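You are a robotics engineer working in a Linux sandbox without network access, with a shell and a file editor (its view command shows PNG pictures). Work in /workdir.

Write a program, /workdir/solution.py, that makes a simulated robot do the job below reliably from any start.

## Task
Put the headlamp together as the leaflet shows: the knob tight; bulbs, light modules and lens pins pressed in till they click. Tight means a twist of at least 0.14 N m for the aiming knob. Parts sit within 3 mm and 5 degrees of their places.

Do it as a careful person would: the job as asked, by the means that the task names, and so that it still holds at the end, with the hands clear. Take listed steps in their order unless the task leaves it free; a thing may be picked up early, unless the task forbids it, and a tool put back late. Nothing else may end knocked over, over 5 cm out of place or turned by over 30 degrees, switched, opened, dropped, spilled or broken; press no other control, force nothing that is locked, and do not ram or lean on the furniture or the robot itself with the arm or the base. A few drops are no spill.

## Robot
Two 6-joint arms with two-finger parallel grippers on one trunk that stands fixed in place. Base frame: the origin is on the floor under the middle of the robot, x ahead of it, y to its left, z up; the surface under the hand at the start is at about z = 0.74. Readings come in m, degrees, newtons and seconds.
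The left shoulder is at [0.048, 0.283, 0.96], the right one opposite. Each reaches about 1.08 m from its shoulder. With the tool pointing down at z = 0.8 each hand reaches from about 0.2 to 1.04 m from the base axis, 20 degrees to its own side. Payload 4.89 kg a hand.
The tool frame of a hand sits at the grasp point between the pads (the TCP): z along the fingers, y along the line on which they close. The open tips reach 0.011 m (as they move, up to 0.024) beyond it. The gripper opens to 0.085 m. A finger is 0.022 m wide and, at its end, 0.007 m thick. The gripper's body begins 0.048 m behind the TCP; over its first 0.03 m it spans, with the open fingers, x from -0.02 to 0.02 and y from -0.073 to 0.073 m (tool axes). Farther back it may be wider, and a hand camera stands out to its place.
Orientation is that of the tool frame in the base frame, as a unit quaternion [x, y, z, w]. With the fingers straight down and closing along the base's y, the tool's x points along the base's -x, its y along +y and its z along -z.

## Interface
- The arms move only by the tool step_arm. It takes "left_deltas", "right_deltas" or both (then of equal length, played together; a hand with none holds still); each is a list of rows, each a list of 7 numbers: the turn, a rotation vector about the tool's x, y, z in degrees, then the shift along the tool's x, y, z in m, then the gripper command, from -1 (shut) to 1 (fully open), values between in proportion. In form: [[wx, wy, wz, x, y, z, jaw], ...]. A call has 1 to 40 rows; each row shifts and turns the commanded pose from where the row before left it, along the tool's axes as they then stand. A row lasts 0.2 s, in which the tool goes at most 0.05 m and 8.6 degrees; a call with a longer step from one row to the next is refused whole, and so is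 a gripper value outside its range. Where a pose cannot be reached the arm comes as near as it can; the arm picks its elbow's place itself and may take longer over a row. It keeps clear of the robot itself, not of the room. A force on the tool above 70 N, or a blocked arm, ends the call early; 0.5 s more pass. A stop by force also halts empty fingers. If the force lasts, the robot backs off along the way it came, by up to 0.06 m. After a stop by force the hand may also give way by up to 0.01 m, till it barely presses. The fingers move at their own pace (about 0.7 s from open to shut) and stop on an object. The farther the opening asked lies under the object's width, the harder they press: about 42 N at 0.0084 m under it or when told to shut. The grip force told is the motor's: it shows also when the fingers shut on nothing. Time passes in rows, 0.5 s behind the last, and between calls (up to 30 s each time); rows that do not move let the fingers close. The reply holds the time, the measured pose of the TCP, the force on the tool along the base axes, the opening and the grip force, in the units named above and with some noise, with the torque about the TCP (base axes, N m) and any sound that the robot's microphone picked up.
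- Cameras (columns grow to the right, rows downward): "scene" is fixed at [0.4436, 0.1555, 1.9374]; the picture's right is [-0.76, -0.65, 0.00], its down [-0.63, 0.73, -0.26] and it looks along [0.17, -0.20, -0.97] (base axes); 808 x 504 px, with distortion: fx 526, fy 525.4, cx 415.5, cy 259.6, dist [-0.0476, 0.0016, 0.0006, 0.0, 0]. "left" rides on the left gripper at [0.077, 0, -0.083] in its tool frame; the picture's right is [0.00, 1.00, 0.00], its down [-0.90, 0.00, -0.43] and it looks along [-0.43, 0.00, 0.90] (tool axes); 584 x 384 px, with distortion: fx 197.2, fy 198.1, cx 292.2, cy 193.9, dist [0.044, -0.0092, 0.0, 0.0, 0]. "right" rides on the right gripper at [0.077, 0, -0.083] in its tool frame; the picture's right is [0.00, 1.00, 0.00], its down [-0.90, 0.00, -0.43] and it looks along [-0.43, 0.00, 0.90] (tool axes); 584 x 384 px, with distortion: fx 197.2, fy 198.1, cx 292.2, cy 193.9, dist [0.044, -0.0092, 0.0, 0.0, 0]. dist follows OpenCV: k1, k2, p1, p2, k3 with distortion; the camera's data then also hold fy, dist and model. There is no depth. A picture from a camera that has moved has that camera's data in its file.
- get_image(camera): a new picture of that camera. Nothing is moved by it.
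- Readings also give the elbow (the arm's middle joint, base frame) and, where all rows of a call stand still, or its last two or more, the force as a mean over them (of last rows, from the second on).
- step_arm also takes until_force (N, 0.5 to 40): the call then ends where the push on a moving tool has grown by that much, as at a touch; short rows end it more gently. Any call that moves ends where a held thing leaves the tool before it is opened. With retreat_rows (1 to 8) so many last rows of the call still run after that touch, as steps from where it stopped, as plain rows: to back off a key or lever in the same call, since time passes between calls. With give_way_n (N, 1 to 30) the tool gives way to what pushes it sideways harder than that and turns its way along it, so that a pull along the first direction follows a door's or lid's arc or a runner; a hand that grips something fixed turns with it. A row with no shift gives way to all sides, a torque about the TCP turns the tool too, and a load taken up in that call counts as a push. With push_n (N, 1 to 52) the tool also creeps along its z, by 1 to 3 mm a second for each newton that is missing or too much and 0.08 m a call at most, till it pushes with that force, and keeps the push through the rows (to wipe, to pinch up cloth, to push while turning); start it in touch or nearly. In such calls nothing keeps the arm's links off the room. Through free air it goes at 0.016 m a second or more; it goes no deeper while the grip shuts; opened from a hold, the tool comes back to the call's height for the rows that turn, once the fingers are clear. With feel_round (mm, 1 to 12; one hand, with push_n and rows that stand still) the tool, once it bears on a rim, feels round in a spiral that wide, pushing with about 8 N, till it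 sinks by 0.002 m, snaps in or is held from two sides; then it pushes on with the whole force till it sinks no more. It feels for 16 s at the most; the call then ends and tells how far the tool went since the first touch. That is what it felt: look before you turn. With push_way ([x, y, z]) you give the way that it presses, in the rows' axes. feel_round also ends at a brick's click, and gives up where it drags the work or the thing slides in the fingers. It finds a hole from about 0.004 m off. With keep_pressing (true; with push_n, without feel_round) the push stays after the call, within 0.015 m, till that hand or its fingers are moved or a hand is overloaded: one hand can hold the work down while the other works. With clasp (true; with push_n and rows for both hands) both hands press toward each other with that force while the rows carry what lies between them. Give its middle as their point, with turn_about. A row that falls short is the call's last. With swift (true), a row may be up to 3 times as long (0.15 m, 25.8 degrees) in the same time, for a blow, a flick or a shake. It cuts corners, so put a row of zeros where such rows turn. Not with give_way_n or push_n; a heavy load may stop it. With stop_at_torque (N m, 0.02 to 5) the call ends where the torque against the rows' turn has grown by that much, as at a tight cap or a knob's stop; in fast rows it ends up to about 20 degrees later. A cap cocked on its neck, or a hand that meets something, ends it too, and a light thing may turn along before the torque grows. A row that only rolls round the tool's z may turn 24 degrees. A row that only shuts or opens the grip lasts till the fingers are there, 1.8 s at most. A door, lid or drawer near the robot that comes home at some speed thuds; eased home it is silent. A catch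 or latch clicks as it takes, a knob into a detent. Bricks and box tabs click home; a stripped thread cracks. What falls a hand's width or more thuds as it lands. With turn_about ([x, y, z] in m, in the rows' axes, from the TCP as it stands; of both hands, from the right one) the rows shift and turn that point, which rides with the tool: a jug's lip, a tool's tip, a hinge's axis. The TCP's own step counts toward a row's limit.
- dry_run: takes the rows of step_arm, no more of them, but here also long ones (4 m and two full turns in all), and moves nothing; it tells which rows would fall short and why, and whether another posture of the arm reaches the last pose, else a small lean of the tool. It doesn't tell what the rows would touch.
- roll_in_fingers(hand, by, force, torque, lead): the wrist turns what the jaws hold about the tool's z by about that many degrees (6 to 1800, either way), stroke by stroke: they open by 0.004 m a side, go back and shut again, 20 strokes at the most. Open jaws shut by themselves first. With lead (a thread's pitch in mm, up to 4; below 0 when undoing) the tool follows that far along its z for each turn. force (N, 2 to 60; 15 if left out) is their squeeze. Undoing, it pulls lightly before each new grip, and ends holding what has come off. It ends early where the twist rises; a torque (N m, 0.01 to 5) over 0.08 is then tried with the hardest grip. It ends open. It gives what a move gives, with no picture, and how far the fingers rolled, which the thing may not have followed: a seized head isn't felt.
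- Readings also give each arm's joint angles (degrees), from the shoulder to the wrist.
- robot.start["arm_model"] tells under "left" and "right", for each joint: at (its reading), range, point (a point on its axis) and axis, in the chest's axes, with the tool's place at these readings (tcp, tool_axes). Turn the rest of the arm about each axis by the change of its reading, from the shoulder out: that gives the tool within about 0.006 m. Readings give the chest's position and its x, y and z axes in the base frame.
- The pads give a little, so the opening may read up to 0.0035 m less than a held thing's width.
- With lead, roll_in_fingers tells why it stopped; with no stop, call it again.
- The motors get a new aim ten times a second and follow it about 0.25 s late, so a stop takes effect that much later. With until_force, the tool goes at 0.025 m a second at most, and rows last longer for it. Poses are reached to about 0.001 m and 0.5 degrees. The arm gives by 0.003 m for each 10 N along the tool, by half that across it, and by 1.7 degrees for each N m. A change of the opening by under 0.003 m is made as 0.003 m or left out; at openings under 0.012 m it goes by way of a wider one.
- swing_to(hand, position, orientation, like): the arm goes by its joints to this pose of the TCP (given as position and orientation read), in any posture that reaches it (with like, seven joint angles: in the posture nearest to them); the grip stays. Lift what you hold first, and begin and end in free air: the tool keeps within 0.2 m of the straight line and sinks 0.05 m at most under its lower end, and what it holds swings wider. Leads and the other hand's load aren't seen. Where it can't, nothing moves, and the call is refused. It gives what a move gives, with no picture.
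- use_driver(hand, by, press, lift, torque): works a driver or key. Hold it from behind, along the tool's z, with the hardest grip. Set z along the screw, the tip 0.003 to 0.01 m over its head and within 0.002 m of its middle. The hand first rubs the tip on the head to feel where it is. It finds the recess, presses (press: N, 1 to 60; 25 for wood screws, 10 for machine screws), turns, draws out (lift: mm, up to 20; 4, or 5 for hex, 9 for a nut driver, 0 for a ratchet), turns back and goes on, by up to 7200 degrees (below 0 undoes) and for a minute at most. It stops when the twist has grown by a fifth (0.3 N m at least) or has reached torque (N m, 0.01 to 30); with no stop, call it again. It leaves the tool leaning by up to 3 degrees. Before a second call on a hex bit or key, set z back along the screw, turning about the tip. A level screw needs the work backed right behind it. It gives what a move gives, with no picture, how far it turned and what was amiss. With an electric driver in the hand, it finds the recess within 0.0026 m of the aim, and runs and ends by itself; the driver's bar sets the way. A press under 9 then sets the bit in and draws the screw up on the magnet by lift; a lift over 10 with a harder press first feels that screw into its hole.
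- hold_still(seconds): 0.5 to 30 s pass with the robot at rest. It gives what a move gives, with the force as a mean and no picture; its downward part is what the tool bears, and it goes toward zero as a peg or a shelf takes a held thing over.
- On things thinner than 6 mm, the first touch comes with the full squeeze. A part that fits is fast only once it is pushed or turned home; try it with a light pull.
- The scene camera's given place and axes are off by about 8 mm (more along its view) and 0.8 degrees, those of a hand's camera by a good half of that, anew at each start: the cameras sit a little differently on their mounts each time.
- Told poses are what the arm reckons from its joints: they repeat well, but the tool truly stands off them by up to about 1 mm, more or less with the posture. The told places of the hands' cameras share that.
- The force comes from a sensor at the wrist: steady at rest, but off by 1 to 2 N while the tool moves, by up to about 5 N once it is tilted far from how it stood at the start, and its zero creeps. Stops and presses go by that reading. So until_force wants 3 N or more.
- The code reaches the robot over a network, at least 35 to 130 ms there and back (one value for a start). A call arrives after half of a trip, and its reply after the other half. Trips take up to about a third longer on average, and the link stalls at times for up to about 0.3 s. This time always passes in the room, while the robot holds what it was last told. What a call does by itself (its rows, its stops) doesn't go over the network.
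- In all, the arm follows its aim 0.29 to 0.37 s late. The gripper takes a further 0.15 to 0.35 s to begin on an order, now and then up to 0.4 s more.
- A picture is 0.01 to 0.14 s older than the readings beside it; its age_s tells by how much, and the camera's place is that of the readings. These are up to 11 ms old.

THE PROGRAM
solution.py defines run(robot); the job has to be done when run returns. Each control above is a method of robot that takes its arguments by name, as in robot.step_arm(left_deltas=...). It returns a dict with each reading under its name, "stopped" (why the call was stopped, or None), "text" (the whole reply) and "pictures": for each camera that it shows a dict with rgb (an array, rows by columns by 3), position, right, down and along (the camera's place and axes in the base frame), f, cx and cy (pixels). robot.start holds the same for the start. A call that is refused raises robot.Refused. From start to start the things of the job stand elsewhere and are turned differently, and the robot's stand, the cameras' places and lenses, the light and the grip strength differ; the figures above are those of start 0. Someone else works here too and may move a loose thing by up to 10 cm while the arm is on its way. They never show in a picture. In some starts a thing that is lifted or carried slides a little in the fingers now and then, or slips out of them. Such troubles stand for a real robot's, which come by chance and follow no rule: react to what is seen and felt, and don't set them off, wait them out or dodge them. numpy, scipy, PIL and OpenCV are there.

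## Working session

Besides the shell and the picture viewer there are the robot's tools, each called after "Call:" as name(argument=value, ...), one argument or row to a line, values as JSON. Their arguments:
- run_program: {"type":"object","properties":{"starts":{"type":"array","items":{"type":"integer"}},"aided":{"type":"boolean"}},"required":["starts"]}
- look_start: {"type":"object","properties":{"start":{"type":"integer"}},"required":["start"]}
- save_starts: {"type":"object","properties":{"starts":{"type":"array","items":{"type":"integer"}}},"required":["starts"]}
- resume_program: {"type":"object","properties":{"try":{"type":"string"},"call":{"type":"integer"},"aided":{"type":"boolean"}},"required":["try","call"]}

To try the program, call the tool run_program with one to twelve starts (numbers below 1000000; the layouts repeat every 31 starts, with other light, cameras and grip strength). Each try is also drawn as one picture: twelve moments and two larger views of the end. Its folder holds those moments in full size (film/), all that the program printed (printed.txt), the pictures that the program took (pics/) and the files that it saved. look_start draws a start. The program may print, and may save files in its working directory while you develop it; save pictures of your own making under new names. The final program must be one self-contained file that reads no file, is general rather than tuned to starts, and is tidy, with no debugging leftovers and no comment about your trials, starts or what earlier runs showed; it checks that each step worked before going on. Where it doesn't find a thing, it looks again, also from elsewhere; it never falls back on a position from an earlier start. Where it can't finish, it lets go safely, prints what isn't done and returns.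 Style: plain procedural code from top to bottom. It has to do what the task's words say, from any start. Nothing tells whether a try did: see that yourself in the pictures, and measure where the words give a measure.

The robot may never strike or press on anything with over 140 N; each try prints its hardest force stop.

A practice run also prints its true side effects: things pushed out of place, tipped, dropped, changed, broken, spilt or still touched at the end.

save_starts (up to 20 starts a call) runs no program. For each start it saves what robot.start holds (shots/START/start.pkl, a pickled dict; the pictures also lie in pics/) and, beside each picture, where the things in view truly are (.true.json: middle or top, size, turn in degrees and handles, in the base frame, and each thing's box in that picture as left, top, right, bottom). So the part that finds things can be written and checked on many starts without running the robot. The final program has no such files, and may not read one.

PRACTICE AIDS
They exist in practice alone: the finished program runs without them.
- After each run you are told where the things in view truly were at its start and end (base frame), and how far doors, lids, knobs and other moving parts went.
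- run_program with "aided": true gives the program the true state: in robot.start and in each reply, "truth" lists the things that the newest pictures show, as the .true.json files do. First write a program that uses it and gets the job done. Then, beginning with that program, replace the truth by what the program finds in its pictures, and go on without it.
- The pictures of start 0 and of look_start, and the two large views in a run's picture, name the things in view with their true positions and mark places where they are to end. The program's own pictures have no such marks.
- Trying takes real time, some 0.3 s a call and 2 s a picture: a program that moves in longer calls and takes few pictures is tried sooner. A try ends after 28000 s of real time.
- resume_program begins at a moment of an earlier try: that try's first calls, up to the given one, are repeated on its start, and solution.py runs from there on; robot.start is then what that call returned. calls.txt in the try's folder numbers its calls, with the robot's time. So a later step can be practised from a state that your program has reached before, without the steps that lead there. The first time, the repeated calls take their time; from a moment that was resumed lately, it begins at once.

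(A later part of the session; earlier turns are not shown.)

```bash
cd /workdir; cat src/10_shapes.py src/60_skills.py
```

```text
"""Assembles the headlamp as its leaflet shows.

Lengths are in mm and angles in degrees. Poses are 4x4 matrices in the bench frame: its origin lies on
the table under the middle of the housing, x points away from the robot, y to the left and z up.
"""
import cv2
import numpy as np
from scipy.spatial.transform import Rotation

UP = np.array([0.0, 0.0, 1.0])
S = {}  # what the program knows: robot, readings, calibration of each arm, the loose things


# ---------------------------------------------------------------- poses

def pose(p=(0, 0, 0), R=np.eye(3)):
    p, R = np.asarray(p, float), np.asarray(R, float)
    T = np.zeros(np.broadcast_shapes(p.shape[:-1], R.shape[:-2]) + (4, 4))
    T[..., :3, :3], T[..., :3, 3], T[..., 3, 3] = R, p, 1
    return T


def turn(axis, angle):
    """Rotation matrices about the axis "x", "y" or "z"."""
    i = "xyz".index(axis)
    j, k = (i + 1) % 3, (i + 2) % 3
    a = np.radians(angle)
    R = np.zeros(np.shape(a) + (3, 3))
    R[..., i, i], R[..., j, j], R[..., k, k] = 1, np.cos(a), np.cos(a)
    R[..., j, k], R[..., k, j] = -np.sin(a), np.sin(a)
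    return R


def twist(vector):
    return Rotation.from_rotvec(vector, degrees=True).as_matrix()


def angle_of(R):
    return np.degrees(np.arccos(np.clip((np.trace(R, axis1=-2, axis2=-1) - 1) / 2, -1, 1)))


def inverse(T):
    R = np.swapaxes(T[..., :3, :3], -1, -2)
    return pose(-(R @ T[..., :3, 3:])[..., 0], R)


def carry(T, points):
    return points @ np.swapaxes(T[..., :3, :3], -1, -2) + (T[..., None, :3, 3] if np.ndim(points) > 1 else T[..., :3, 3])


def shifted(T, by):
    return pose(T[..., :3, 3] + by, T[..., :3, :3])


def unit(v):
    return v / (np.linalg.norm(v, axis=-1, keepdims=True) + 1e-9)


def grid(*axes):
    return np.stack(np.meshgrid(*axes, indexing="ij"), -1).reshape(-1, len(axes)).astype(float)


# ---------------------------------------------------------------- shapes of the fixtures and the parts

def box(x, y, z0, z1, length, width, colour):
    return "box", x, y, z0, z1, length / 2, width / 2, colour


def cone(x, y, z0, z1, bottom, top, colour):
    return "cone", x, y, z0, z1, bottom / 2, top / 2, colour


def rod(x, y, z0, z1, diameter, colour):
    return cone(x, y, z0, z1, diameter, diameter, colour)


SOCKETS = [(17, 74), (17, 0), (17, -74)]
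SLOTS = [(-36, 78), (-36, 26), (-36, -26), (-36, -78)]
EARS = [(76, 70), (76, -70), (-76, 70), (-76, -70)]
STUD = (0, -147)
BULB_HOLDERS = [(-60, y) for y in (215, 290, 365)]
BOWL_HOLDERS = [(30, y) for y in (215, 290, 365)]
MODULE_HOLDERS = [(-158, y) for y in (-220, -266, -312, -358)]
PIN_HOLDERS = [(-205, y) for y in (-220, -266, -312, -358)]
TABLE = (-274, 420, -600, 600)
WHOLE_TABLE = (-290, 300, -600, 600)

HOUSING = ([box(0, -13, 0, 8, 140, 293, "wood"), box(0, 0, 8, 67, 120, 244, "dark"), box(0, -141, 8, 50, 32, 38, "dark"),
            box(0, 0, 8, 29, 138, 49, "clamp"), rod(*STUD, 50, 61.5, 5.5, "metal")]
           + [box(x, y, 45.5, 61, 32, 23.6, "dark") for x, y in EARS]
           + [box(0, 0, 36.5, 67, 108, 232, "hole")]
           + [rod(x, y, 45.5, 61, 6.5, "hole") for x, y in EARS]
           + [rod(x, y, 28, 36.5, 26.8, "hole") for x, y in SOCKETS]
           + [rod(x, y, 15, 28, 12.3, "hole") for x, y in SOCKETS]
           + [box(x, y, 25, 36.5, 6.5, 12.4, "hole") for x, y in SLOTS])
LEFT_BOARD = ([box(-75, 290, 0, 18, 280, 220, "wood")]
              + [rod(x, y, 5, 18, 13, "hole") for x, y in BULB_HOLDERS]
              + [rod(x, y, 12, 18, 28, "hole") for x, y in BOWL_HOLDERS])
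RIGHT_BOARD = ([box(-180, -300, 0, 16, 96, 220, "wood")]
               + [box(x, y, 5, 16, 7.3, 13.3, "hole") for x, y in MODULE_HOLDERS]
               + [rod(x, y, 3, 16, 6.5, "hole") for x, y in PIN_HOLDERS])
LENS_RAILS = [box(0, -325 + y, 0, 14, 142, 12, "wood") for y in (-40, 40)] + [box(0, -325, 0, 6, 16, 80, "wood")]
MASK_RAILS = [box(-175, y, 0, 14, 104, 12, "wood") for y in (-37, 37)] + [box(-177, 0, 0, 6, 16, 74, "wood")]
FIXTURES = [HOUSING, LEFT_BOARD, RIGHT_BOARD, LENS_RAILS]


def bulb(colour):
    return [rod(0, 0, -20, -8, 12, "metal"), rod(0, 0, -8, -2, 18, "black"), cone(0, 0, -2, 16, 13.4, 13.3, colour),
            cone(0, 0, 16, 19.7, 13.3, 6.5, colour)]


PARTS = {
    "leaflet": [box(0, 0, -1, 1, 302, 416, "paper")],
    "mask": ([box(0, 0, -2.5, 2.5, 118, 242, "dark")] + [rod(x, y, -5, 2.5, 59.4, "hole") for x, y in SOCKETS]
             + [box(x, y, -5, 2.5, 15.4, 27.4, "hole") for x, y in SLOTS]),
    "clear lens": [box(0, 0, -16.5, 16.5, 128, 252, "clear")] + [box(x, y, -16.5, -10.5, 24, 24, "dark") for x, y in EARS],
    "amber cover": [rod(0, 0, -7.5, -1.5, 51, "amber"), rod(0, 0, -1.5, 7.5, 58, "amber")],
    "projector lens": [rod(0, 0, -13, -7, 51, "dark"), rod(0, 0, -7, 0, 58, "dark"), cone(0, 0, 0, 13, 47, 26, "blue")],
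    "light module": [box(0, 0, -24, -14, 6, 12, "gold"), box(0, 0, -14, 12, 14, 26, "green"), box(0, 0, 12, 24, 14, 26, "white")],
    "lens pin": [rod(0, 0, -15.5, 5.5, 6, "red"), rod(0, 0, 5.5, 15.5, 16, "red")],
    "amber bulb": bulb("amber"),
    "bowl": [rod(0, 0, -18, -10, 26, "metal"), cone(0, 0, -10, 9, 26, 58, "metal"), rod(0, 0, 9, 18, 58, "metal"),
             rod(0, 0, -20, -10, 20, "hole"), cone(0, 0, -10, 9, 20, 52.7, "hole"), rod(0, 0, 9, 18, 52.7, "hole")],
    "white bulb": bulb("glass"),
    "knob": [rod(0, 0, -10, -4, 16, "white"), rod(0, 0, -4, 10, 26, "white"), rod(0, 0, -10, 10, 6.3, "hole")]}
PLATES = ("leaflet", "mask", "clear lens")
COVERS = ("amber cover", "projector lens")
BULBS = ("white bulb", "amber bulb")
CLICKING = BULBS + ("light module", "lens pin")
ROUND = COVERS + BULBS + ("bowl", "lens pin", "knob")


def turned(axis, *angles):
    return [turn(axis, angle) for angle in angles]


# How each part can rest on a flat top, apart from its heading.
RESTS = {"mask": turned("x", 0, 7, -7), "clear lens": turned("x", 0, 5, -5), "amber cover": turned("y", 0, -25, 180),
         "projector lens": turned("y", 0, -25, -160), "bowl": turned("y", 0, -57, 180),
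         "light module": turned("y", -90, 180) + turned("x", 90), "lens pin": turned("y", -90, -76, 180),
         "amber bulb": turned("y", -96, -74), "white bulb": turned("y", -96, -74), "knob": turned("y", 0, -90, 180)}

# Where each part stands upright in a holder, and where it belongs in the end.
HOLDERS = {"bowl": [(x, y, 30) for x, y in BOWL_HOLDERS], "light module": [(x, y, 30) for x, y in MODULE_HOLDERS],
           "lens pin": [(x, y, 19) for x, y in PIN_HOLDERS], **{kind: [(x, y, 26) for x, y in BULB_HOLDERS] for kind in BULBS}}
STEPS = ([("knob", (*STUD, 60))]
         + [(kind, (x, y, 36)) for kind, (x, y) in zip(("white bulb", "white bulb", "amber bulb"), SOCKETS)]
         + [("light module", (x, y, 50.5)) for x, y in SLOTS] + [("bowl", (x, y, 46)) for x, y in SOCKETS]
         + [("projector lens", (*SOCKETS[0], 71)), ("amber cover", (*SOCKETS[2], 65.5))]
         + [("mask", (0, 0, 69.5)), ("clear lens", (0, 0, 77))] + [("lens pin", (x, y, 61.5)) for x, y in EARS])


def depth(shape, points):
    """Signed distance from the shape's surface, below zero inside."""
    d = np.full(points.shape[:-1], 1e3)
    for form, x, y, z0, z1, a, b, colour in shape:
        X, Y, Z = points[..., 0] - x, points[..., 1] - y, points[..., 2]
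        if form == "box":
            e = np.maximum(abs(X) - a, abs(Y) - b)
        else:
            radius = a + (b - a) * np.clip((Z - z0) / (z1 - z0), 0, 1)
            e = (np.hypot(X, Y) - radius) * (z1 - z0) / np.hypot(z1 - z0, b - a)
        if colour == "hole":
            d = np.maximum(d, -np.maximum(e, np.maximum(z0 - Z, Z - z1 - 3)))
        else:
            d = np.minimum(d, np.maximum(e, np.maximum(z0 - Z, Z - z1)))
    return d


def outline(shape, eye, step):
    """Points on the edges and silhouettes that show from the eye, and their directions."""
    points, ways = [], []

    def line(p, q):
        p, q = np.array(p, float), np.array(q, float)
        n = max(1, int(np.linalg.norm(q - p) / step))
        points.append(p + (np.arange(n)[:, None] + 0.5) / n * (q - p))
        ways.append(np.tile(unit(q - p), (n, 1)))

    for form, x, y, z0, z1, a, b, colour in shape:
        if form == "box":
            corners = [(x - a, y - b), (x + a, y - b), (x + a, y + b), (x - a, y + b)]
            for i in range(4):
                line((*corners[i - 1], z0), (*corners[i], z0))
                line((*corners[i - 1], z1), (*corners[i], z1))
                line((*corners[i], z0), (*corners[i], z1))
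            continue
        for radius, z in ((a, z0), (b, z1))[:1 + (b >= a)]:
            t = np.linspace(0, 2 * np.pi, max(10, int(2 * np.pi * radius / step)), endpoint=False)
            points.append(np.c_[x + radius * np.cos(t), y + radius * np.sin(t), np.full_like(t, z)])
            ways.append(np.c_[-np.sin(t), np.cos(t), 0 * t])
        cosine = (a + (b - a) * (eye[2] - z0) / (z1 - z0)) / (np.hypot(eye[0] - x, eye[1] - y) + 1e-6)
        if colour != "hole" and abs(cosine) < 1:
            for t in np.arctan2(eye[1] - y, eye[0] - x) + np.arccos(cosine) * np.array([-1, 1]):
                line((x + a * np.cos(t), y + a * np.sin(t), z0), (x + b * np.cos(t), y + b * np.sin(t), z1))
    points, ways = np.concatenate(points), np.concatenate(ways)
    steps = np.array([1.5, 3, 5, 8, 12, 17, 23, 30, 38, 47, 58, 70, 85])
    sight = points[:, None] + steps[:, None] * unit(eye - points)[:, None]
    seen = (abs(depth(shape, points)) < 0.3) & (depth(shape, sight).min(1) > -0.1)
    return points[seen], ways[seen]


# ---------------------------------------------------------------- taking and putting

# How far above its seat a part stands once it has found its hole, before it is pressed or screwed home.
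ENTERED = {"white bulb": 4, "amber bulb": 4, "light module": 8, "lens pin": 12, "knob": 1.8}


def new_thing(kind):
    return {"kind": kind, "pose": None, "last": np.full(3, 1e4), "score": 0, "views": [], "fresh": False,
            "hand": None, "done": False, "failures": 0, "failed": [], "drags": 0, "moves": 0, "misses": 0}


def approach(thing, hand, T, width):
    """Goes to over a tool pose at the thing and looks whether it is still there. Gives the pose, set right by that look."""
    kind = thing["kind"]
    travel(hand, shifted(T, 42 * UP), width)
    thing["fresh"] = False
    view = take_view(hand)
    map_room([thing])
    if in_view(thing, [view]) > 0.4:
        fitted = fit_part(kind, thing["pose"], [view] + thing["views"], [0.3, 0.3, 3, 2, 2, 0.3], (3, 2, 1.5))
        if agreement(kind, fitted, [view], colours=0.1)[0] < 0.22:
            raise Trouble(f"the {kind} is not where it was")
        T = fitted @ inverse(thing["pose"]) @ T
        thing["pose"] = fitted
    settle(hand, shifted(T, 42 * UP))
    return T


def drag(thing, hand, T, shift):
    """Draws the thing over the table under the shut finger tips."""
    thing["drags"] += 1
    touched, high = descend(hand, approach(thing, hand, T, 0), 4)
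    if touched and high < 3:
        play(hand, along(np.array([tool(hand), shifted(tool(hand), shift)]), 4), push_n=5, push_way=(-tool(hand)[2, :3]).tolist())
        thing.update(pose=None, last=thing["last"] + 0.7 * shift, failed=[])
    rise(hand, 30)


def pick(thing, hand, T, grasp, width, to_fit):
    kind = thing["kind"]
    map_room([thing])
    spare = max(margin for margin in MARGINS[:6] if margin == 0 or headroom(T, hand_points(width + 7)[0], margin) > 0.5)
    T = approach(thing, hand, T, min(width + 7 + spare, FULLY_OPEN))
    thing["failed"].append(T)
    touched, high = descend(hand, T, 0)
    if high > 2.2:
        raise Trouble(f"the fingers met something {high:.0f} mm over the {kind}")
    if touched:
        T = shifted(T, (high + 0.8) * UP)
        grasp = grasp @ inverse(shifted(T, -(high + 0.8) * UP)) @ T
        move(hand, T)
    settle(hand, T)
    set_jaw(hand, 0)
    if not -3.5 < opening(hand) - width < 2.5:
        missed = opening(hand)
        set_jaw(hand, max(width, missed) + 7)
        raise Trouble(f"the fingers shut to {missed:.0f} mm, not on the {kind}")
    thing.update(hand=hand, grasp=grasp, width=opening(hand), failed=[], views=[], origin=T @ inverse(grasp), misses=0)
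    thing["moves"], thing["to fit"] = thing["moves"] + 1, to_fit
    rise(hand, 12)


def check_grasp(thing):
    """Looks how a large thing sits in the fingers, where it may have slid or turned."""
    hand, kind = thing["hand"], thing["kind"]
    views = [take_view(hand)]
    pads = tool(hand) @ pose((tip(thing["width"]) - 5) * UP)
    expected = tool(hand) @ inverse(thing["grasp"])
    T = fit_part(kind, expected, views, [0.5, 2, 0.5, 0.7, 0.15, 0.5], (2, 1.5), pads)
    shifts = grid(np.arange(-8, 9, 1.0), [0], np.arange(-8, 9, 1.0)) @ pads[:3, :3].T
    guesses = []
    for angle in (0, -4, 4, -8, 8, -14, 14, -21, 21):
        P = pads @ pose(R=turn("y", angle)) @ inverse(pads) @ expected
        scores = agreement(kind, P, views, shifts, 0) - np.linalg.norm(shifts, axis=1) / 200 - abs(angle) / 600
        guesses.append((scores.max(), shifted(P, shifts[scores.argmax()])))
    slid = fit_part(kind, max(guesses, key=lambda guess: guess[0])[1], views, [1, 4, 0.5, 1.5, 0.15, 1], (2, 1.5), pads)
    if agreement(kind, slid, views, colours=0)[0] > max(agreement(kind, T, views, colours=0)[0] + 0.12, 0.35):
        T = slid
    thing["grasp"] = inverse(T) @ tool(hand)


def best_place(thing, targets, near=None):
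    """The best of the targets for the grasp as it is, and the tool's pose there; if given, the one nearest to a pose."""
    hand, kind, grasp = thing["hand"], thing["kind"], thing["grasp"]
    map_room()
    options = []
    for aim in targets:
        if not aim["final"] or thing["to fit"]:
            tools = look_alikes(kind, aim["pose"]) @ grasp
            cost = pose_costs(hand, tools, thing["width"]) + aim["onward"]
            if aim["final"]:
                lifted = [pose_costs(hand, shifted(tools, by * UP), thing["width"]) + by for by in (1.2, 2.4)]
                cost = np.minimum(cost, np.minimum(*lifted))
            cost += angle_of(tools[:, :3, :3] @ tool(hand)[:3, :3].T) / 400
            if near is not None:
                cost += 0.8 * (np.linalg.norm(tools - near, axis=(1, 2)) > 10) + angle_of(tools[:, :3, :3] @ near[:3, :3].T) / 100
            options.append((cost.min(), aim, tools[cost.argmin()]))
    cost, aim, T = min(options, key=lambda option: option[0], default=(np.inf, None, None))
    if cost == np.inf:
        raise Trouble(f"the {kind} cannot be put anywhere as it is held")
    return aim, T


def let_go(thing):
    hand = thing["hand"]
    T = tool(hand) @ inverse(thing["grasp"])
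    thing.update(hand=None, pose=T, last=T[:3, 3], fresh=False)
    set_jaw(hand, min(opening(hand) + 7, FULLY_OPEN))


def press_home(hand, lowest):
    """Presses harder and harder till the part clicks, or till the TCP has sunk to the lowest level."""
    for force in (16, 28, 40, 52):
        if not S["clicked"] and tool(hand)[2, 3] > lowest:
            push_down(hand, force, 8)


def press_on_top(thing, hand, goal):
    """Presses a part that stands in its hole home with the shut finger tips."""
    map_room([thing])
    tools, cost = tips_on(goal[:3, 3] + S["hulls"][thing["kind"]][:, 2].max() * UP)
    T = tools[np.argmin(pose_costs(hand, tools, 0) + cost)]
    travel(hand, shifted(T, 28 * UP), 0)
    descend(hand, T, 2)
    press_home(hand, T[2, 3] - 3)
    rise(hand, 30)


def screw_tight(hand):
    """Turns the knob down its stud, with the opened fingers just over the housing's rim. Tells whether it came tight."""
    T = pose([*STUD, 67.3 + tip(38)], turn("z", np.degrees(np.arctan2(-tool(hand)[1, 0], -tool(hand)[0, 0]))) @ TOOL_DOWN)
    for _ in range(10):
        settle(hand, T)
        reply = act("roll_in_fingers", hand=hand, by=360, force=15, torque=0.2, lead=0.3)
        S[hand]["jaw"] = opening(hand)
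        if "torque asked" in (reply["stopped"] or ""):
            return True
    return False


def bring_over(thing, targets):
    """Carries the held thing to over the best of the targets. Gives that target and the tool's pose there."""
    hand = thing["hand"]
    aim, T = best_place(thing, targets)
    for _ in range(3):
        travel(hand, shifted(T, max(lift_needed(T, thing["width"], load_points(hand), 0), 20) * UP))
        if thing["kind"] in CLICKING:
            break
        check_grasp(thing)
        before, (aim, T) = T, best_place(thing, targets, T)
        if np.linalg.norm(T[:3, 3] - before[:3, 3]) < 20 and angle_of(T[:3, :3] @ before[:3, :3].T) < 25:
            break
    settle(hand, shifted(T, (tool(hand)[2, 3] - T[2, 3]) * UP))
    return aim, T


def put(thing, targets):
    """Puts the held thing at the best of the targets. Tells whether it is at its goal now."""
    hand, kind = thing["hand"], thing["kind"]
    aim, T = bring_over(thing, targets)
    goal, S["clicked"] = aim["pose"], False
    seat = aim["final"] or (kind in CLICKING and goal[2, 2] > 0.99)
    entered = ENTERED.get(kind, 2.6) if aim["final"] else 3 if seat else 18
    touched, high = descend(hand, T, 4 if seat else 14)
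    if seat and entered < high < 24:
        push_down(hand, 6, 2, feel_round=3 + thing["misses"])
        high = tool(hand)[2, 3] - T[2, 3]
    if (high > entered or (seat and not touched)) and not S["clicked"]:
        thing["misses"] += 1
        aim["onward"] += 1.5
        rise(hand, max(25 - high, 5))
        raise Trouble(f"the {kind} stopped {high:.1f} mm over its place")
    if aim["final"] and kind in CLICKING:
        press_home(hand, T[2, 3] - 3)
    let_go(thing)
    thing.update(pose=goal, last=goal[:3, 3], fresh=seat and not aim["final"])
    tight = aim["final"] and (kind != "knob" or screw_tight(hand))
    rise(hand, 45)
    if aim["final"] and kind in CLICKING and not S["clicked"]:
        press_on_top(thing, hand, goal)
    return tight and ((kind in CLICKING and S["clicked"]) or inspect(thing, shifted(goal, -7 * UP * (kind == "knob"))))


def set_down(thing):
    """Lays a thing whose place in the fingers is in doubt on open ground."""
    kind = thing["kind"]
    map_room()
    level = lying_poses(kind) + (upright_poses(kind) if kind not in CLICKING else [])
    leaning = free_spots(kind, turned("y", -50), range(0, 360, 45), 2) if kind in CLICKING else [thing["origin"]]
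    put(thing, [target(T, 0) for T in level] + [target(T, 4) for T in leaning])


def inspect(thing, goal):
    """Looks whether the thing sits at its goal."""
    kind = thing["kind"]
    distance = 230 if kind in PLATES else 165
    views = look(S["hands"], goal[:3, 3], distance)
    views += look([view["hand"] for view in views], goal[:3, 3], distance, earlier=views)
    map_room([thing])
    T = refine(kind, goal, views)[1]
    there, fitted = (agreement(kind, P, views, colours=0.2)[0] for P in (goal, T))
    off, lean = np.linalg.norm(T[:3, 3] - goal[:3, 3]), np.degrees(np.arccos(min(T[2, 2], 1)))
    good = there > max(0.2, fitted - 0.06) or (fitted > 0.2 and off < 2.5 and lean < 4.5)
    thing.update(pose=goal if good else T, last=(goal if good else T)[:3, 3])
    return good


def do_step(kind, goal):
    """Brings a part of that kind to its goal, whatever regrasps and second tries that takes."""
    targets = []
    for _ in range(24):
        thing = held("left") or held("right")
        try:
            if thing is None:
                thing = find(kind)
                thing, best, targets = next_move(thing, goal)
                if targets is None:
                    drag(thing, *best)
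                    continue
                pick(thing, *best[1:])
            if thing["misses"] > 1 or abs(opening(thing["hand"]) - thing["width"]) > 2.5:
                set_down(thing)
            elif put(thing, targets):
                thing["done"] = True
                return
        except Trouble as trouble:
            print(f"{kind}: {trouble}")
            if thing:
                thing["failures"] += 1
                thing["misses"] += 2 * ("stopped" not in str(trouble))
                if thing["failures"] > 8:
                    break
    raise Stuck(f"the {kind} does not get to its place")
```

```bash
cd /workdir; cat src/20_arm.py src/25_room.py src/30_motion.py
```

```text
# ---------------------------------------------------------------- the arms

SIDE = {"left": 1.0, "right": -1.0}
OTHER = {"left": "right", "right": "left"}
JOINT_LIMITS = np.array([[-165, -85, 12, -60, 20, -170], [165, 105, 158, 265, 160, 170]])
TOOL_DOWN = np.diag([-1.0, 1.0, -1.0])
CAMERA_MOUNT = pose([77, 0, -83.3], turn("y", -25.5) @ turn("z", 90))
FULLY_OPEN = 85.0


def tip(opening):
    """How far the finger tips reach beyond the TCP."""
    return np.sqrt(57.5 ** 2 - (opening / 2 - 5.5) ** 2) - 33


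def arm_base(hand):
    return np.array([60, 420 * SIDE[hand], 960])


def joints_for(hand, T):
    """Joint angles for tool poses (NaN out of reach), and points along the wrist and the forearm in the base frame."""
    T, side = S[hand]["bench"] @ T, SIDE[hand]
    x, y, z, p = (T[..., :3, i] for i in range(4))
    wrist = p - 242 * z - arm_base(hand)
    with np.errstate(invalid="ignore"):
        heading = np.arctan2(wrist[..., 1], wrist[..., 0]) + side * np.arcsin(134 / np.hypot(wrist[..., 0], wrist[..., 1]))
        ahead = np.stack([np.cos(heading), np.sin(heading), 0 * heading], -1)
        across = np.cross(UP, ahead)
        link = unit(np.cross(z, across))
        knuckle = wrist - 100 * link
        out, high = (knuckle * ahead).sum(-1), knuckle[..., 2]
        bend = np.arccos((out ** 2 + high ** 2 - 425 ** 2 - 392 ** 2) / (2 * 425 * 392))
        lean = np.arctan2(out, high) - np.arctan2(392 * np.sin(bend), 425 + 392 * np.cos(bend))
        angles = [-side * heading, lean, bend, lean + bend + np.arctan2(link[..., 2], (link * ahead).sum(-1)),
                  np.arccos(-side * (z * across).sum(-1)), -side * np.arctan2((y * link).sum(-1), -(x * link).sum(-1))]
    elbow = 425 * (np.sin(lean)[..., None] * ahead + np.cos(lean)[..., None] * UP)
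    forearm = knuckle + 127 * side * across
    links = [wrist + 55 * z, wrist, knuckle, (knuckle + forearm) / 2, forearm, (3 * forearm + elbow) / 4, (forearm + elbow) / 2]
    return np.degrees(np.stack(angles, -1)), np.stack(links, -2) + arm_base(hand)


def tool_for(hand, joints):
    """Tool poses for joint angles."""
    side = SIDE[hand]
    q = np.radians(joints).T[..., None]
    ahead = np.cos(q[0]) * [1, 0, 0] - side * np.sin(q[0]) * np.array([0, 1, 0])
    across = np.cross(UP, ahead)
    link = np.cos(q[3] - q[1] - q[2]) * ahead + np.sin(q[3] - q[1] - q[2]) * UP
    z = -side * np.cos(q[4]) * across + np.sin(q[4]) * np.cross(across, link)
    x = -np.cos(q[5]) * link + side * np.sin(q[5]) * np.cross(z, link)
    p = (arm_base(hand) + (425 * np.sin(q[1]) + 392 * np.sin(q[1] + q[2])) * ahead - 134 * side * across
         + (425 * np.cos(q[1]) + 392 * np.cos(q[1] + q[2])) * UP + 100 * link + 242 * z)
    return inverse(S[hand]["bench"]) @ pose(p, np.stack([x, np.cross(z, x), z], -1))


def hand_points(opening):
    """Points on the fingers and points on the rest of the hand, in the tool frame."""
    y, z = opening / 2, tip(opening)
    fingers = np.concatenate([grid([-11, -5.5, 0, 5.5, 11], [y, y + 3.5, y + 7], [z]),
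                              grid([-11, 11], [y, y + 7], z - np.array([4, 8, 13, 19, 27, 36])),
                              grid([-8, 0, 8], [y + 13], z - np.array([6, 12, 20, 30])),
                              grid([-14, 0, 14], [y + 1, y + 9, y + 17], [z - 38]),
                              grid([-14, 14], [y + 25], [z - 43]), grid([-14, 0, 14], [y + 32], [z - 47])])
    ring = turn("z", np.arange(0, 180, 22.5)) @ np.array([38, 0, 0])
    body = np.concatenate([grid([-20, 20], [y + 7], [z - 46]), grid([-20, 20], [y / 2 + 10], [z / 2 - 60]),
                           grid([-7, 7], [y / 2 + 50], [z - 65]), grid([-7, 7], [67], [z - 90]),
                           grid([-15, 15], [0, 18], [-48]), grid([66, 82, 98], [0, 15], [-84, -112]), grid([50], [6], [-105]),
                           grid([-56, -35], [0, 18], [-83, -120])] + [ring + [0, 0, level] for level in (-98, -125, -155)])
    return [np.concatenate([points, points * [1, -1, 1]]) for points in (fingers, body)]


# ---------------------------------------------------------------- free room above the bench

MAP_CORNER = np.array([-400, -720])
MAP_SIZE = (900, 1440)
MARGINS = (0, 1, 2, 3, 5, 8, 14)


def disc(radius):
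    return (np.hypot(*np.mgrid[-radius:radius + 1, -radius:radius + 1]) <= radius + 0.3).astype(np.uint8)


def skin(shape, step):
    """Points all over the shape's surface."""
    corners = np.array([[[x - max(a, b if form == "cone" else 0), y - (b if form == "box" else max(a, b)), z0],
                         [x + max(a, b if form == "cone" else 0), y + (b if form == "box" else max(a, b)), z1]]
                        for form, x, y, z0, z1, a, b, _ in shape])
    low, high = corners[:, 0].min(0), corners[:, 1].max(0)
    points = grid(*(np.linspace(a, b, int((b - a) / step) + 2) for a, b in zip(low, high))).astype(np.float32)
    d = depth(shape, points)
    return points[(d < 0.15) & (d > -step)]


def model_parts():
    """For each kind of part: its skin, a few points that span it, and coloured spots with their normals."""
    S["skins"], S["hulls"], S["spots"] = {}, {}, {}
    for kind, shape in PARTS.items():
        points = S["skins"][kind] = skin(shape, 1.2 if kind in PLATES else 0.7)
        cells = np.floor(points / (14 if kind in PLATES else 5))
        order = np.argsort(-np.linalg.norm(points, axis=1))
        S["hulls"][kind] = points[order[np.unique(cells[order], axis=0, return_index=True)[1]]]
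        spots = np.random.default_rng(0).choice(points, 4000)
        normals = np.stack([depth(shape, spots + d) - depth(shape, spots - d) for d in 1.5 * np.eye(3)], -1) / 3
        solids = [body for body in shape if body[-1] != "hole"]
        colours = np.array([body[-1] for body in solids])[np.argmin([depth([body], spots) for body in solids], axis=0)]
        picks = {colour: np.flatnonzero((colours == colour) & (abs(normals).max(1) > 0.55))[:70] for colour in set(colours)}
        S["spots"][kind] = {colour: (spots[i], unit(normals[i])) for colour, i in picks.items()}


def stamp(points):
    """The heights of a body seen from above, widened by each margin, and where they belong in the map."""
    cells = np.round(points[:, :2] - MAP_CORNER).astype(int)
    inside = ((cells > MARGINS[-1]) & (cells < np.array(MAP_SIZE) - MARGINS[-1] - 1)).all(1)
    if not inside.any():
        return (slice(None), slice(0), slice(0)), np.zeros((len(MARGINS), 0, 0), np.float32)
    cells, low = cells[inside], cells[inside].min(0) - MARGINS[-1]
    patch = np.full(cells.max(0) - low + MARGINS[-1] + 1, -100, np.float32)
    np.maximum.at(patch, tuple((cells - low).T), points[inside, 2])
    patch = cv2.morphologyEx(patch, cv2.MORPH_CLOSE, np.ones((3, 3), np.uint8))
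    window = (slice(None), *(slice(a, a + n) for a, n in zip(low, patch.shape)))
    return window, np.array([cv2.dilate(patch, disc(margin)) for margin in MARGINS])


def map_fixtures(leaflet_known):
    """Heights of the table, the fixtures, the wall, what may stand at the sides, and wherever the leaflet may lean."""
    x, y = np.mgrid[:MAP_SIZE[0], :MAP_SIZE[1]] + MAP_CORNER[:, None, None]
    ground = np.where(x > TABLE[0] - 10, 0, -100).astype(np.float32)
    ground[abs(y) > TABLE[3] + 30] = 90
    if not leaflet_known:
        ground = np.where((x > 150) & (abs(y) < 480), np.minimum((x - 150) * 2, 290), ground)
    ground[x > TABLE[1] + 30] = 800
    for _, cx, cy, _, top, a, b, colour in (body for shape in FIXTURES + [MASK_RAILS] for body in shape if body[0] == "box"):
        area = (abs(x - cx) <= a) & (abs(y - cy) <= b)
        if colour != "hole":
            ground[area] = np.maximum(ground[area], top)
    ground[(abs(x) < 54) & (abs(y) < 116)] = 36.5
    ground[np.hypot(x - STUD[0], y - STUD[1]) < 3] = 62
    S["fixed heights"] = np.array([cv2.dilate(ground.astype(np.float32), disc(margin)) for margin in MARGINS])


def map_room(leave_out=()):
    """Heights of the fixtures and of the loose things, and the ground taken by the clear lens (1) or a small thing (2)."""
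    heights, S["taken"] = S["fixed heights"].copy(), np.zeros(MAP_SIZE, np.uint8)
    for thing in S["things"]:
        if thing["pose"] is not None and not thing["hand"] and not any(thing is other for other in leave_out):
            if thing.get("stamped") is not thing["pose"]:
                thing["stamped"], thing["stamp"] = thing["pose"], stamp(carry(thing["pose"], S["skins"][thing["kind"]]))
            window, patch = thing["stamp"]
            heights[window] = np.maximum(heights[window], patch)
            S["taken"][window[1:]][patch[MARGINS.index(5)] > -100] |= {"mask": 0, "clear lens": 1}.get(thing["kind"], 2)
    S["heights"] = heights
    S["wide heights"] = cv2.dilate(np.ascontiguousarray(heights[-1, ::10, ::10]), disc(4))


def read_map(layer, points):
    cells = np.clip(np.round(points[..., :2] - MAP_CORNER), 0, np.array(MAP_SIZE) - 1).astype(int)
    return layer[cells[..., 0], cells[..., 1]]


def height_at(points, margin=0):
    return read_map(S["heights"][MARGINS.index(margin)], points)


def headroom(T, points, margin):
    """By how much the lowest of the points, carried by each pose, clears what lies within the margin."""
    world = carry(T, points)
    return (world[..., 2] - height_at(world, margin)).min(-1)


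def arm_room(hand, T):
    """By how much the wrist and the forearm clear the bench at each tool pose; far below zero where the arm cannot be."""
    joints, links = joints_for(hand, T)
    possible = ((joints > JOINT_LIMITS[0]) & (joints < JOINT_LIMITS[1])).all(-1)
    links = np.nan_to_num(links)
    possible &= ((links[..., 0] > 240) | (links[..., 2] > 880)).all(-1)
    for name in SIDE:
        axis = np.linalg.norm((links - arm_base(name))[..., :2], axis=-1)
        possible &= ((axis > 190) | (links[..., 2] > 1150))[..., :3].all(-1)
    world = carry(inverse(S[hand]["bench"]), links)
    cells = np.clip(np.round((world[..., :2] - MAP_CORNER) / 10), 0, np.array(S["wide heights"].shape) - 1).astype(int)
    return np.where(possible, (world[..., 2] - 60 - S["wide heights"][cells[..., 0], cells[..., 1]]).min(-1), -1e3)


def lift_needed(T, width, load, gap):
    """How far each tool pose must be raised for the hand and its load to pass everything, even a stray bowl, with that gap."""
    fingers, body = hand_points(width)
    world = carry(T, np.concatenate([fingers[::2], body, load]))
    return np.maximum(gap + np.maximum(height_at(world, MARGINS[-1]), 36) - world[..., 2], 0).max(-1)


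# ---------------------------------------------------------------- moving

class Trouble(Exception):
    """A step did not go as planned, and may be tried again."""


class Stuck(Exception):
    """There is no way to go on."""


def act(control, **arguments):
    try:
        S["reply"] = getattr(S["robot"], control)(**arguments)
    except S["robot"].Refused as refusal:
        raise Trouble(f"the robot refused: {refusal}")
    S["clicked"] |= any(word in S["reply"]["text"].partition("heard")[2] for word in ("snap", "click"))
    return S["reply"]


def told_tool(hand):
    reply = S["reply"]
    return pose(np.array(reply[hand + "_position"]) * 1000, Rotation.from_quat(reply[hand + "_orientation"]).as_matrix())


def tool(hand):
    return inverse(S[hand]["bench"]) @ told_tool(hand)


def opening(hand):
    return S["reply"][hand + "_opening"] * 1000


def held(hand):
    return next((thing for thing in S["things"] if thing["hand"] == hand), None)


def load_points(hand):
    thing = held(hand)
    return carry(inverse(thing["grasp"]), S["hulls"][thing["kind"]]) if thing else np.zeros((0, 3))


def play(hand, poses, **options):
    """Runs one row for each pose. Tells why the move ended early, or None."""
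    jaw = float(np.clip(S[hand]["jaw"] / FULLY_OPEN * 2 - 1, -1, 1))
    steps = inverse(np.concatenate([tool(hand)[None], poses[:-1]])) @ poses
    rows = np.c_[Rotation.from_matrix(steps[:, :3, :3]).as_rotvec(degrees=True), steps[:, :3, 3] / 1000]
    rows = [row + [jaw] for row in np.where(abs(rows) < 1e-7, 0, rows).tolist()]
    for first in range(0, len(rows), 40):
        stopped = act("step_arm", **{hand + "_deltas": rows[first:first + 40]}, **options)["stopped"]
        if stopped:
            break
    thing = held(hand)
    if thing and (opening(hand) < 2 or "left the tool" in (stopped or "")):
        thing["hand"], thing["pose"], thing["last"] = None, None, (tool(hand) @ inverse(thing["grasp"]))[:3, 3]
        raise Trouble(f"the {thing['kind']} slipped out of the fingers")
    return stopped


def along(path, speed, ease=True):
    """Poses along a path, a row apart, setting out and arriving gently."""
    turns = Rotation.from_matrix(path[:, :3, :3])
    steps = turns[:-1].inv() * turns[1:]
    effort = np.maximum(np.linalg.norm(np.diff(path[:, :3, 3], axis=0), axis=1) / speed, np.degrees(steps.magnitude()) / 8)
    effort = np.r_[0, np.cumsum(effort + 1e-6)]
    count = int(np.ceil(effort[-1])) + 2 * (ease and effort[-1] > 0.7)
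    rates = np.minimum(np.minimum(np.arange(count) + 1, count - np.arange(count)) / 3, 1) if ease else np.ones(count)
    at = np.interp(np.cumsum(rates) / rates.sum() * effort[-1], effort, np.arange(len(path)))
    i = np.minimum(at.astype(int), len(path) - 2)
    part = (at - i)[:, None]
    return pose(path[i, :3, 3] * (1 - part) + path[i + 1, :3, 3] * part,
                (turns[i] * Rotation.from_rotvec(steps[i].as_rotvec() * part)).as_matrix())


def move(hand, goal, speed=25, **options):
    """Goes straight to a pose, at so many mm a row."""
    return play(hand, along(np.array([tool(hand), goal]), speed, "until_force" not in options), **options)


def descend(hand, goal, beyond):
    """Feels its way straight down to a pose and that much beyond. Tells whether it touched, and how far above the pose."""
    high = tool(hand)[2, 3] - goal[2, 3]
    slow = min(high, 14)
    levels = np.r_[np.linspace(high, slow, int((high - slow) / 5) + 2)[1:], np.linspace(slow, -beyond, int((slow + beyond) / 1.6) + 2)[1:]]
    touched = play(hand, shifted(goal, levels[:, None] * UP), until_force=4.5)
    return bool(touched), tool(hand)[2, 3] - goal[2, 3]


def rise(hand, by):
    move(hand, shifted(tool(hand), by * UP), 12)


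def push_down(hand, force, rows, **options):
    return play(hand, np.array([tool(hand)] * rows), push_n=force, push_way=(-tool(hand)[2, :3]).tolist(), **options)


def settle(hand, goal):
    """Takes out what is left of the way to a pose; of the last millimetre only a part, since the joints stick and then jump."""
    for _ in range(3):
        error = inverse(tool(hand)) @ goal
        far = np.linalg.norm(error[:3, 3])
        if far > 0.5 or angle_of(error[:3, :3]) > 0.45:
            move(hand, shifted(goal, (tool(hand) - goal)[:3, 3] * 0.4 * (far < 1.5)))


def set_jaw(hand, width):
    S[hand]["jaw"] = width
    play(hand, tool(hand)[None])


def route(hand, start, goal, width, load, gap):
    """A path from over the start to over the goal that keeps as low as the gap allows, or None."""
    ends = joints_for(hand, np.array([start, goal]))[0]
    if np.isnan(ends).any():
        return None
    span = np.linalg.norm(goal[:3, 3] - start[:3, 3])
    s = np.linspace(0, 1, 2 + int(max(span / 8, abs(ends[1] - ends[0]).max() / 2.5)))[:, None]
    swung = tool_for(hand, ends[0] + s * (ends[1] - ends[0]))
    straight = pose(start[:3, 3] + s * (goal[:3, 3] - start[:3, 3]), swung[:, :3, :3])
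    for path in (straight, swung):
        for extra in (0, 40, 100):
            room = arm_room(hand, path)
            level = path[:, 2, 3] + np.maximum(lift_needed(path, width, load, gap + extra), np.where(room > -500, 10 - room, 0))
            level = (level - 4 * abs(np.arange(len(s)) - np.arange(len(s))[:, None])).max(1)
            raised = shifted(path, (level - path[:, 2, 3])[:, None] * UP)
            steps = abs(np.diff(joints_for(hand, raised)[0], axis=0))
            if (arm_room(hand, raised)[1:] > 0).all() and steps.max() < 20:
                return raised
    return None


def travel(hand, goal, width=None):
    """Goes up, across and down to a pose in free air, and opens empty fingers to that width on the way."""
    if not S[OTHER[hand]]["parked"] and not S[hand]["parking"]:
        park(OTHER[hand])
    map_room()
    S[hand]["parked"] = False
    loaded = held(hand) is not None
    path = route(hand, tool(hand), goal, max(opening(hand), width or 0), load_points(hand), 14 if loaded else 20)
    if path is None:
        raise Trouble("there is no way to the next pose")
    if path[0, 2, 3] > tool(hand)[2, 3] + 2:
        move(hand, path[0], 20)
    if width is not None:
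        S[hand]["jaw"] = width
    stopped = play(hand, along(np.concatenate([tool(hand)[None], path[1:]]), 30 if loaded else 42))
    if not stopped and path[-1, 2, 3] > goal[2, 3] + 0.5:
        stopped = move(hand, goal, 15)
    if stopped or np.linalg.norm(tool(hand)[:3, 3] - goal[:3, 3]) > 8:
        raise Trouble(f"the {hand} arm did not get to its pose ({stopped})")


def park(hand):
    S[hand]["parking"] = True
    try:
        travel(hand, tool_for(hand, np.array([[-60.0, -10, 112, 102, 90, -30]]))[0])
    finally:
        S[hand]["parking"] = False
    S[hand]["parked"] = True
```

```bash
cd /workdir; cat src/50_plan.py src/90_main.py
```

```text
# ---------------------------------------------------------------- planning

REGRASP = 2.5  # what putting a part down and taking it again costs, beside the costs of tight or awkward poses


def grasp_family(kind, width, centre, axes, price=0):
    """Grasps that shut along the axes' y at that height on the part: from all sides, at many depths and offsets."""
    lean, offset, deep = grid(np.r_[-165:181:15, -20, -8, 8, 20], np.arange(-10, 11, 2.5), (1, 2.5, 4, 5.5, 7, 9, 12)).T
    R = axes @ turn("y", lean) @ TOOL_DOWN
    G = pose(centre * UP - (R @ np.c_[offset, 0 * offset, tip(width) - deep][..., None])[..., 0], R)
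    points = S["skins"][kind][::3] - centre * UP
    points = points[abs(points @ axes[:, 1]) > width / 2 - 1][:2500]
    across = points @ axes[:, 1]
    x, _, z = np.moveaxis(carry(inverse(G), points + centre * UP), -1, 0)
    inset = np.minimum(11 - abs(x), tip(width) - z)
    wider = abs(across) > width / 2 + 0.5
    touching = ~wider & (abs(points @ axes[:, 2]) < 14)
    hold = np.minimum(*(np.clip(inset[:, touching & (across * side > 0)] / 4, 0, 1).mean(1) for side in (1, -1)))
    hold *= (inset[:, wider] < -0.7).all(1)
    keep = hold > 0.13 * hold.max()
    fitting = (price == 0) & ((abs(lean) <= 30) if kind != "knob" else (lean == 0) & (offset == 0))
    cost = price + 4 * (1 - np.sqrt(hold / hold.max())) + (offset / 10) ** 2 * 0.3
    return {"width": width, "poses": G[keep], "cost": cost[keep], "lean": lean[keep], "fitting": fitting[keep]}


def plate_family(kind, width, places, spins):
    """Grasps from above with the finger tips about level with the plate's underside."""
    rows = [(x, y, spin, below) for x, y in places for spin in spins for below in (-0.8, 0.8, 2.5)]
    x, y, spin, below = np.array(rows).T
    G = pose(np.c_[x, y, PARTS[kind][0][3] - below + tip(width)], turn("z", spin) @ TOOL_DOWN)
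    return {"width": width, "poses": G, "cost": 0.3 * (2.5 - below) + abs(y) / 60 * (kind == "mask"), "lean": 0 * x, "fitting": x == x}


def model_grasps():
    flat, edgewise, lengthwise = np.eye(3), turn("z", 90), turn("x", 90)
    bulbs = [(13.4, 8, flat), (18, -5, flat, 0.8), (12, -14, flat, 1.5), (39.7, 0, lengthwise, 3)]
    across = {"white bulb": bulbs, "amber bulb": bulbs,
              "light module": [(26, 14, flat), (14, 14, edgewise), (26, -2, flat, 0.5), (12, -19, flat, 2), (48, 0, lengthwise, 1.5)],
              "lens pin": [(16, 10.5, flat), (6, -5, flat, 2), (31, 0, lengthwise, 2)],
              "knob": [(26, 3, flat), (20, 0, lengthwise, 1)], "bowl": [(58, 13.5, flat)],
              "amber cover": [(58, 3, flat)], "projector lens": [(58, -3.5, flat)]}
    S["grasps"] = {kind: [grasp_family(kind, *row) for row in rows] for kind, rows in across.items()}
    S["grasps"]["mask"] = [plate_family("mask", 46.5, [(-35.5, 0)], (90, -90))]
    S["grasps"]["clear lens"] = [plate_family("clear lens", 24, [(x * 80 / 76, y) for x, y in EARS], (0, 180))]


def look_alikes(kind, T):
    """The poses in which the part fills the same room."""
    if kind in ROUND:
        return T @ pose(R=turn("z", np.degrees(np.arctan2(T[2, 1], T[2, 0] + 1e-6)) + np.arange(0, 360, 10)))
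    return T @ pose(R=turn("z", [0] if kind == "mask" else [0, 180]))


def pose_costs(hand, T, width):
    """How tight or awkward it is to have the hand at each pose and to work the fingers there; infinite where it cannot be."""
    cost = np.full(len(T), np.inf)
    i = np.flatnonzero((T[:, 2, 2] < -0.42) & (abs(T[:, 2, 1]) < 0.36))
    (shut, _), (wide, body) = hand_points(width), hand_points(width + 7)
    i = i[headroom(T[i], shut[np.isclose(shut[:, 2], tip(width))], 0) > 0.6]
    i = i[(arm_room(hand, T[i]) > 0) & (arm_room(hand, shifted(T[i], 55 * UP)) > 0)]
    i = i[headroom(T[i], body, 5) > 3]
    joints = joints_for(hand, T[i])[0]
    strain = np.clip(1 - np.minimum(joints - JOINT_LIMITS[0], JOINT_LIMITS[1] - joints) / 20, 0, 1).sum(1)
    strain += np.clip(3 - joints[:, 2] / 10, 0, None)
    crossing = np.maximum(-SIDE[hand] * (S["bench"] @ T[i])[:, 1, 3], 0) / 500
    base = strain + crossing + (1 + T[i, 2, 2]) + 5 * T[i, 2, 1] ** 2
    for margin, price in zip(MARGINS, (5, 2, 0.9, 0.4, 0.1, 0)):
        gap = headroom(T[i], wide, margin)
        i, base, gap = i[gap > 0.9], base[gap > 0.9], gap[gap > 0.9]
        cost[i] = np.minimum(cost[i], base + price + 0.6 * np.clip(2.2 - gap, 0, None))
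    return cost


def holding_costs(hand, kind, T, grasps, width):
    """For each grasp, the least cost of holding the part with it at that pose, and the tool's pose then."""
    tools = look_alikes(kind, T)[:, None] @ grasps
    cost = pose_costs(hand, tools.reshape(-1, 4, 4), width).reshape(tools.shape[:2])
    return cost.min(0), tools[cost.argmin(0), np.arange(len(grasps))]


def best_pick(kind, T, targets, failed=()):
    """The cheapest way to take the part from that pose to one of the targets: cost, hand, tool pose, grasp, width, and
    whether that target is the goal."""
    best = (np.inf,)
    for hand in S["hands"]:
        for family in S["grasps"][kind]:
            i = np.flatnonzero(family["fitting"] | any(not target["final"] for target in targets))
            cost, tools = holding_costs(hand, kind, T, family["poses"][i], family["width"])
            cost += family["cost"][i] + 0.15 * S[hand]["parked"]
            for tried in failed:
                cost += 2.5 * (angle_of(tools[:, :3, :3] @ tried[:3, :3].T) < 12)
            lean = family["lean"][i]
            rank = ((lean == lean[:, None]) & (cost < cost[:, None])).sum(1)
            keep = np.isfinite(cost) & ((rank < 10) | family["fitting"][i])
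            i, cost, tools = i[keep], cost[keep], tools[keep]
            for target in targets:
                usable = family["fitting"][i] if target["final"] else rank[keep] < 10
                usable = np.flatnonzero(usable & (cost + target["onward"] < best[0]))
                if len(usable):
                    grasps = family["poses"][i[usable]]
                    total = cost[usable] + holding_costs(hand, kind, target["pose"], grasps, family["width"])[0] + target["onward"]
                    total += target["final"] * abs(family["lean"][i[usable]]) / 5
                    if total.min() < best[0]:
                        k = total.argmin()
                        best = (total[k], hand, tools[usable[k]], grasps[k], family["width"], target["final"])
    return best


def free_spots(kind, rests, yaws, count):
    """Poses for putting the part down on open, level ground that is in good reach."""
    x, y = np.mgrid[:MAP_SIZE[0]:5, :MAP_SIZE[1]:5] + MAP_CORNER[:, None, None]
    heights = S["heights"][MARGINS.index(3), ::5, ::5]
    board = (heights == LEFT_BOARD[0][4]) & ((x < -75) | (kind in PLATES))
    table = (heights == 0) & (x > TABLE[0] + 10) & (x < 150) & (abs(y) < TABLE[3] - 10)
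    poses = []
    for yaw in yaws if kind in PLATES else [0]:
        size = np.roll((29, 53), yaw % 180 // 90) if kind in PLATES else (19, 19)
        room = np.maximum(*(cv2.erode(ground.astype(np.uint8), np.ones(size, np.uint8)) for ground in (board, table)))
        open_ground = cv2.blur((board | table).astype(np.float32), (37, 37))
        points = np.c_[x[room > 0], y[room > 0], heights[room > 0]].astype(float)
        above = pose(points + 50 * UP, TOOL_DOWN)
        arms = sum((arm_room(hand, above) > 0) & (joints_for(hand, above)[0][:, 2] > 45) for hand in S["hands"])
        worth = np.where(arms > 0, 0.4 * arms + 2 * open_ground[room > 0] - np.hypot(*points[:, :2].T) / 600, -np.inf)
        for _ in range(count):
            if len(worth) and worth.max() > -np.inf:
                p = points[worth.argmax()]
                worth[np.linalg.norm(points - p, axis=1) < 130] = -np.inf
                poses += [resting(kind, pose(p, turn("z", a) @ R)) for R in rests for a in ([yaw] if kind in PLATES else yaws)]
    return [shifted(T, 2.5 * UP * (kind in PLATES)) for T in poses]


def target(T, onward, final=False):
    return {"pose": T, "onward": onward, "final": final}


def upright_poses(kind):
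    if kind not in CLICKING:
        return free_spots(kind, RESTS[kind][:1], (0, 90, 180, 270) if kind in PLATES else [0], 2)
    return [pose(p) for p in HOLDERS[kind] if height_at(np.array(p), 14) == read_map(S["fixed heights"][0], np.array(p))]


def lying_poses(kind):
    sides = {"bowl": RESTS["bowl"][1:2], "knob": RESTS["knob"][1:2]}.get(kind, RESTS[kind][:kind in CLICKING])
    return free_spots(kind, sides, range(0, 360, 45), 2)


def plan(thing, goal, leave_out=()):
    """How to take the thing and where it may go next: to its goal, upright to a holder or the table, or on its side.

    Without a goal it is only put out of the way.
    """
    kind, T = thing["kind"], thing["pose"]
    map_room([thing, *leave_out])
    if goal is None:
        targets = [target(P, 0) for P in (lying_poses(kind) if kind in CLICKING else upright_poses(kind))]
        return best_pick(kind, T, targets, thing["failed"]), targets
    targets = [target(shifted(goal, 7 * UP * (kind == "knob")), 0, final=True)]
    best = best_pick(kind, T, targets, thing["failed"])
    for stage, poses in enumerate((upright_poses, lying_poses), 1):
        if best[0] > 1.5 + 3 * stage:
            ahead = [min(targets[stage - 1:], key=lambda t: t["onward"], default=targets[0])]
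            further = [target(P, best_pick(kind, P, ahead)[0] + REGRASP) for P in poses(kind) if np.linalg.norm(P - T) > 15]
            targets += [t for t in further if t["onward"] < np.inf]
            best = best_pick(kind, T, targets, thing["failed"])
    return best, targets


def lying_on(thing):
    """A loose thing that lies over this one, or None."""
    points = carry(thing["pose"], S["hulls"][thing["kind"]] * 0.85)
    for other in S["things"]:
        if other is not thing and other["pose"] is not None and not other["done"] and other["last"][2] > thing["last"][2] + 3:
            above = carry(inverse(other["pose"]), points[:, None] + np.arange(2, 40, 3)[:, None] * UP)
            if (depth(PARTS[other["kind"]], above) < 0).any():
                return other
    return None


def tips_on(point):
    """Tool poses that set the shut finger tips on a point from above, and their costs."""
    yaw, lean, x, y = grid(np.arange(0, 360, 15), (0, -20, 20), (-6, 0, 6), (-4, 0, 4)).T
    R = turn("z", yaw) @ TOOL_DOWN @ turn("y", lean)
    contact = np.c_[np.where(lean, -11 * np.sign(lean), x), y, 0 * x + tip(0)]
    return pose(point - (R @ contact[..., None])[..., 0], R), abs(x) / 8 + abs(y) / 4 + abs(lean) / 12


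def plan_drag(thing):
    """How to draw a small thing into the open under the shut finger tips: the hand, the tool's pose on it, and the shift."""
    map_room([thing])
    points = carry(thing["pose"], S["skins"][thing["kind"]])
    top, bottom = points[points[:, 2] > points[:, 2].max() - 0.7].mean(0), points[:, 2].min()
    hull = carry(thing["pose"], S["hulls"][thing["kind"]] * 0.85)
    tools, costs = tips_on(top)
    blocked = (S["heights"][0] > bottom + 4) | (S["heights"][0] < 0)
    clearance = cv2.distanceTransform(1 - blocked.astype(np.uint8), cv2.DIST_L2, 3)
    best = (np.inf, None, None, None)
    for hand in S["hands"]:
        cost = np.where(arm_room(hand, tools) > 0, costs, np.inf)
        for way in turn("z", np.arange(0, 360, 22.5))[:, :, 0]:
            open_way = cost.copy()
            for length in range(0, 111, 5):
                moved = hull + length * way
                if (height_at(moved) > np.maximum(moved[:, 2], height_at(hull)) + 1).any() or height_at(moved.mean(0)) < 0:
                    break
                i = np.flatnonzero(np.isfinite(open_way))
                open_way[i[headroom(shifted(tools[i], length * way), np.concatenate(hand_points(0)), 1) < 1]] = np.inf
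                total = open_way.min() + length / 25 - min(read_map(clearance, moved).min(), 24) / 3
                if length >= 10 and total < best[0]:
                    best = (total, hand, tools[open_way.argmin()], length * way)
    return best[1:]


def next_move(thing, goal, levels=3):
    """The thing to move next, with its pick and targets: this one, or one that is in its way. No targets: it is to be dragged."""
    blocker = lying_on(thing)
    if blocker is None:
        best, targets = plan(thing, goal)
        if best[0] < 15:
            return thing, best, targets
        others = [other for other in S["things"] if other is not thing and other["pose"] is not None and not other["done"]]
        gaps = [depth(PARTS[other["kind"]], carry(inverse(other["pose"]), thing["last"])) for other in others]
        for i in np.argsort(gaps)[:3]:
            if gaps[i] < 70 and plan(thing, goal, [others[i]])[0][0] < min(best[0] - 4, 18):
                blocker = others[i]
                break
        if thing["kind"] not in PLATES and thing["drags"] < 3 and (blocker is None or blocker["kind"] in PLATES):
            drag = plan_drag(thing)
            if drag[0]:
                return thing, drag, None
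        if blocker is None and best[0] < np.inf:
            return thing, best, targets
    if blocker is None or not levels:
        raise Trouble(f"the {thing['kind']} cannot be taken where it lies")
    if not blocker["fresh"]:
        look_closely(blocker)
    if blocker["pose"] is None:
        raise Trouble(f"the {blocker['kind']} is not where it was")
    return next_move(blocker, None, levels - 1)


def finish():
    """Sets down whatever is still held and takes both hands away."""
    for hand in SIDE:
        try:
            thing = held(hand)
            if thing:
                set_down(thing)
            if not S[hand]["parked"]:
                park(hand)
        except Trouble as trouble:
            print(f"could not clear the {hand} hand: {trouble}")


def run(robot):
    S.update(robot=robot, reply=robot.start, things=[new_thing(kind) for kind, _ in STEPS], mistakes=[], clicked=False, hands=list(SIDE))
    for hand in SIDE:
        S[hand] = {"mount": pose(), "zoom": 1, "errors": np.zeros(11), "jaw": FULLY_OPEN, "parked": False, "parking": False}
    model_parts()
    model_grasps()
    steps = list(STEPS)
    try:
        get_to_know_bench()
        while steps:
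            do_step(steps[0][0], pose(steps[0][1]))
            steps.pop(0)
    except (Trouble, Stuck) as trouble:
        print(trouble)
    finish()
    print("not done: " + ", ".join(kind for kind, _ in steps) if steps else "the headlamp is put together")
```

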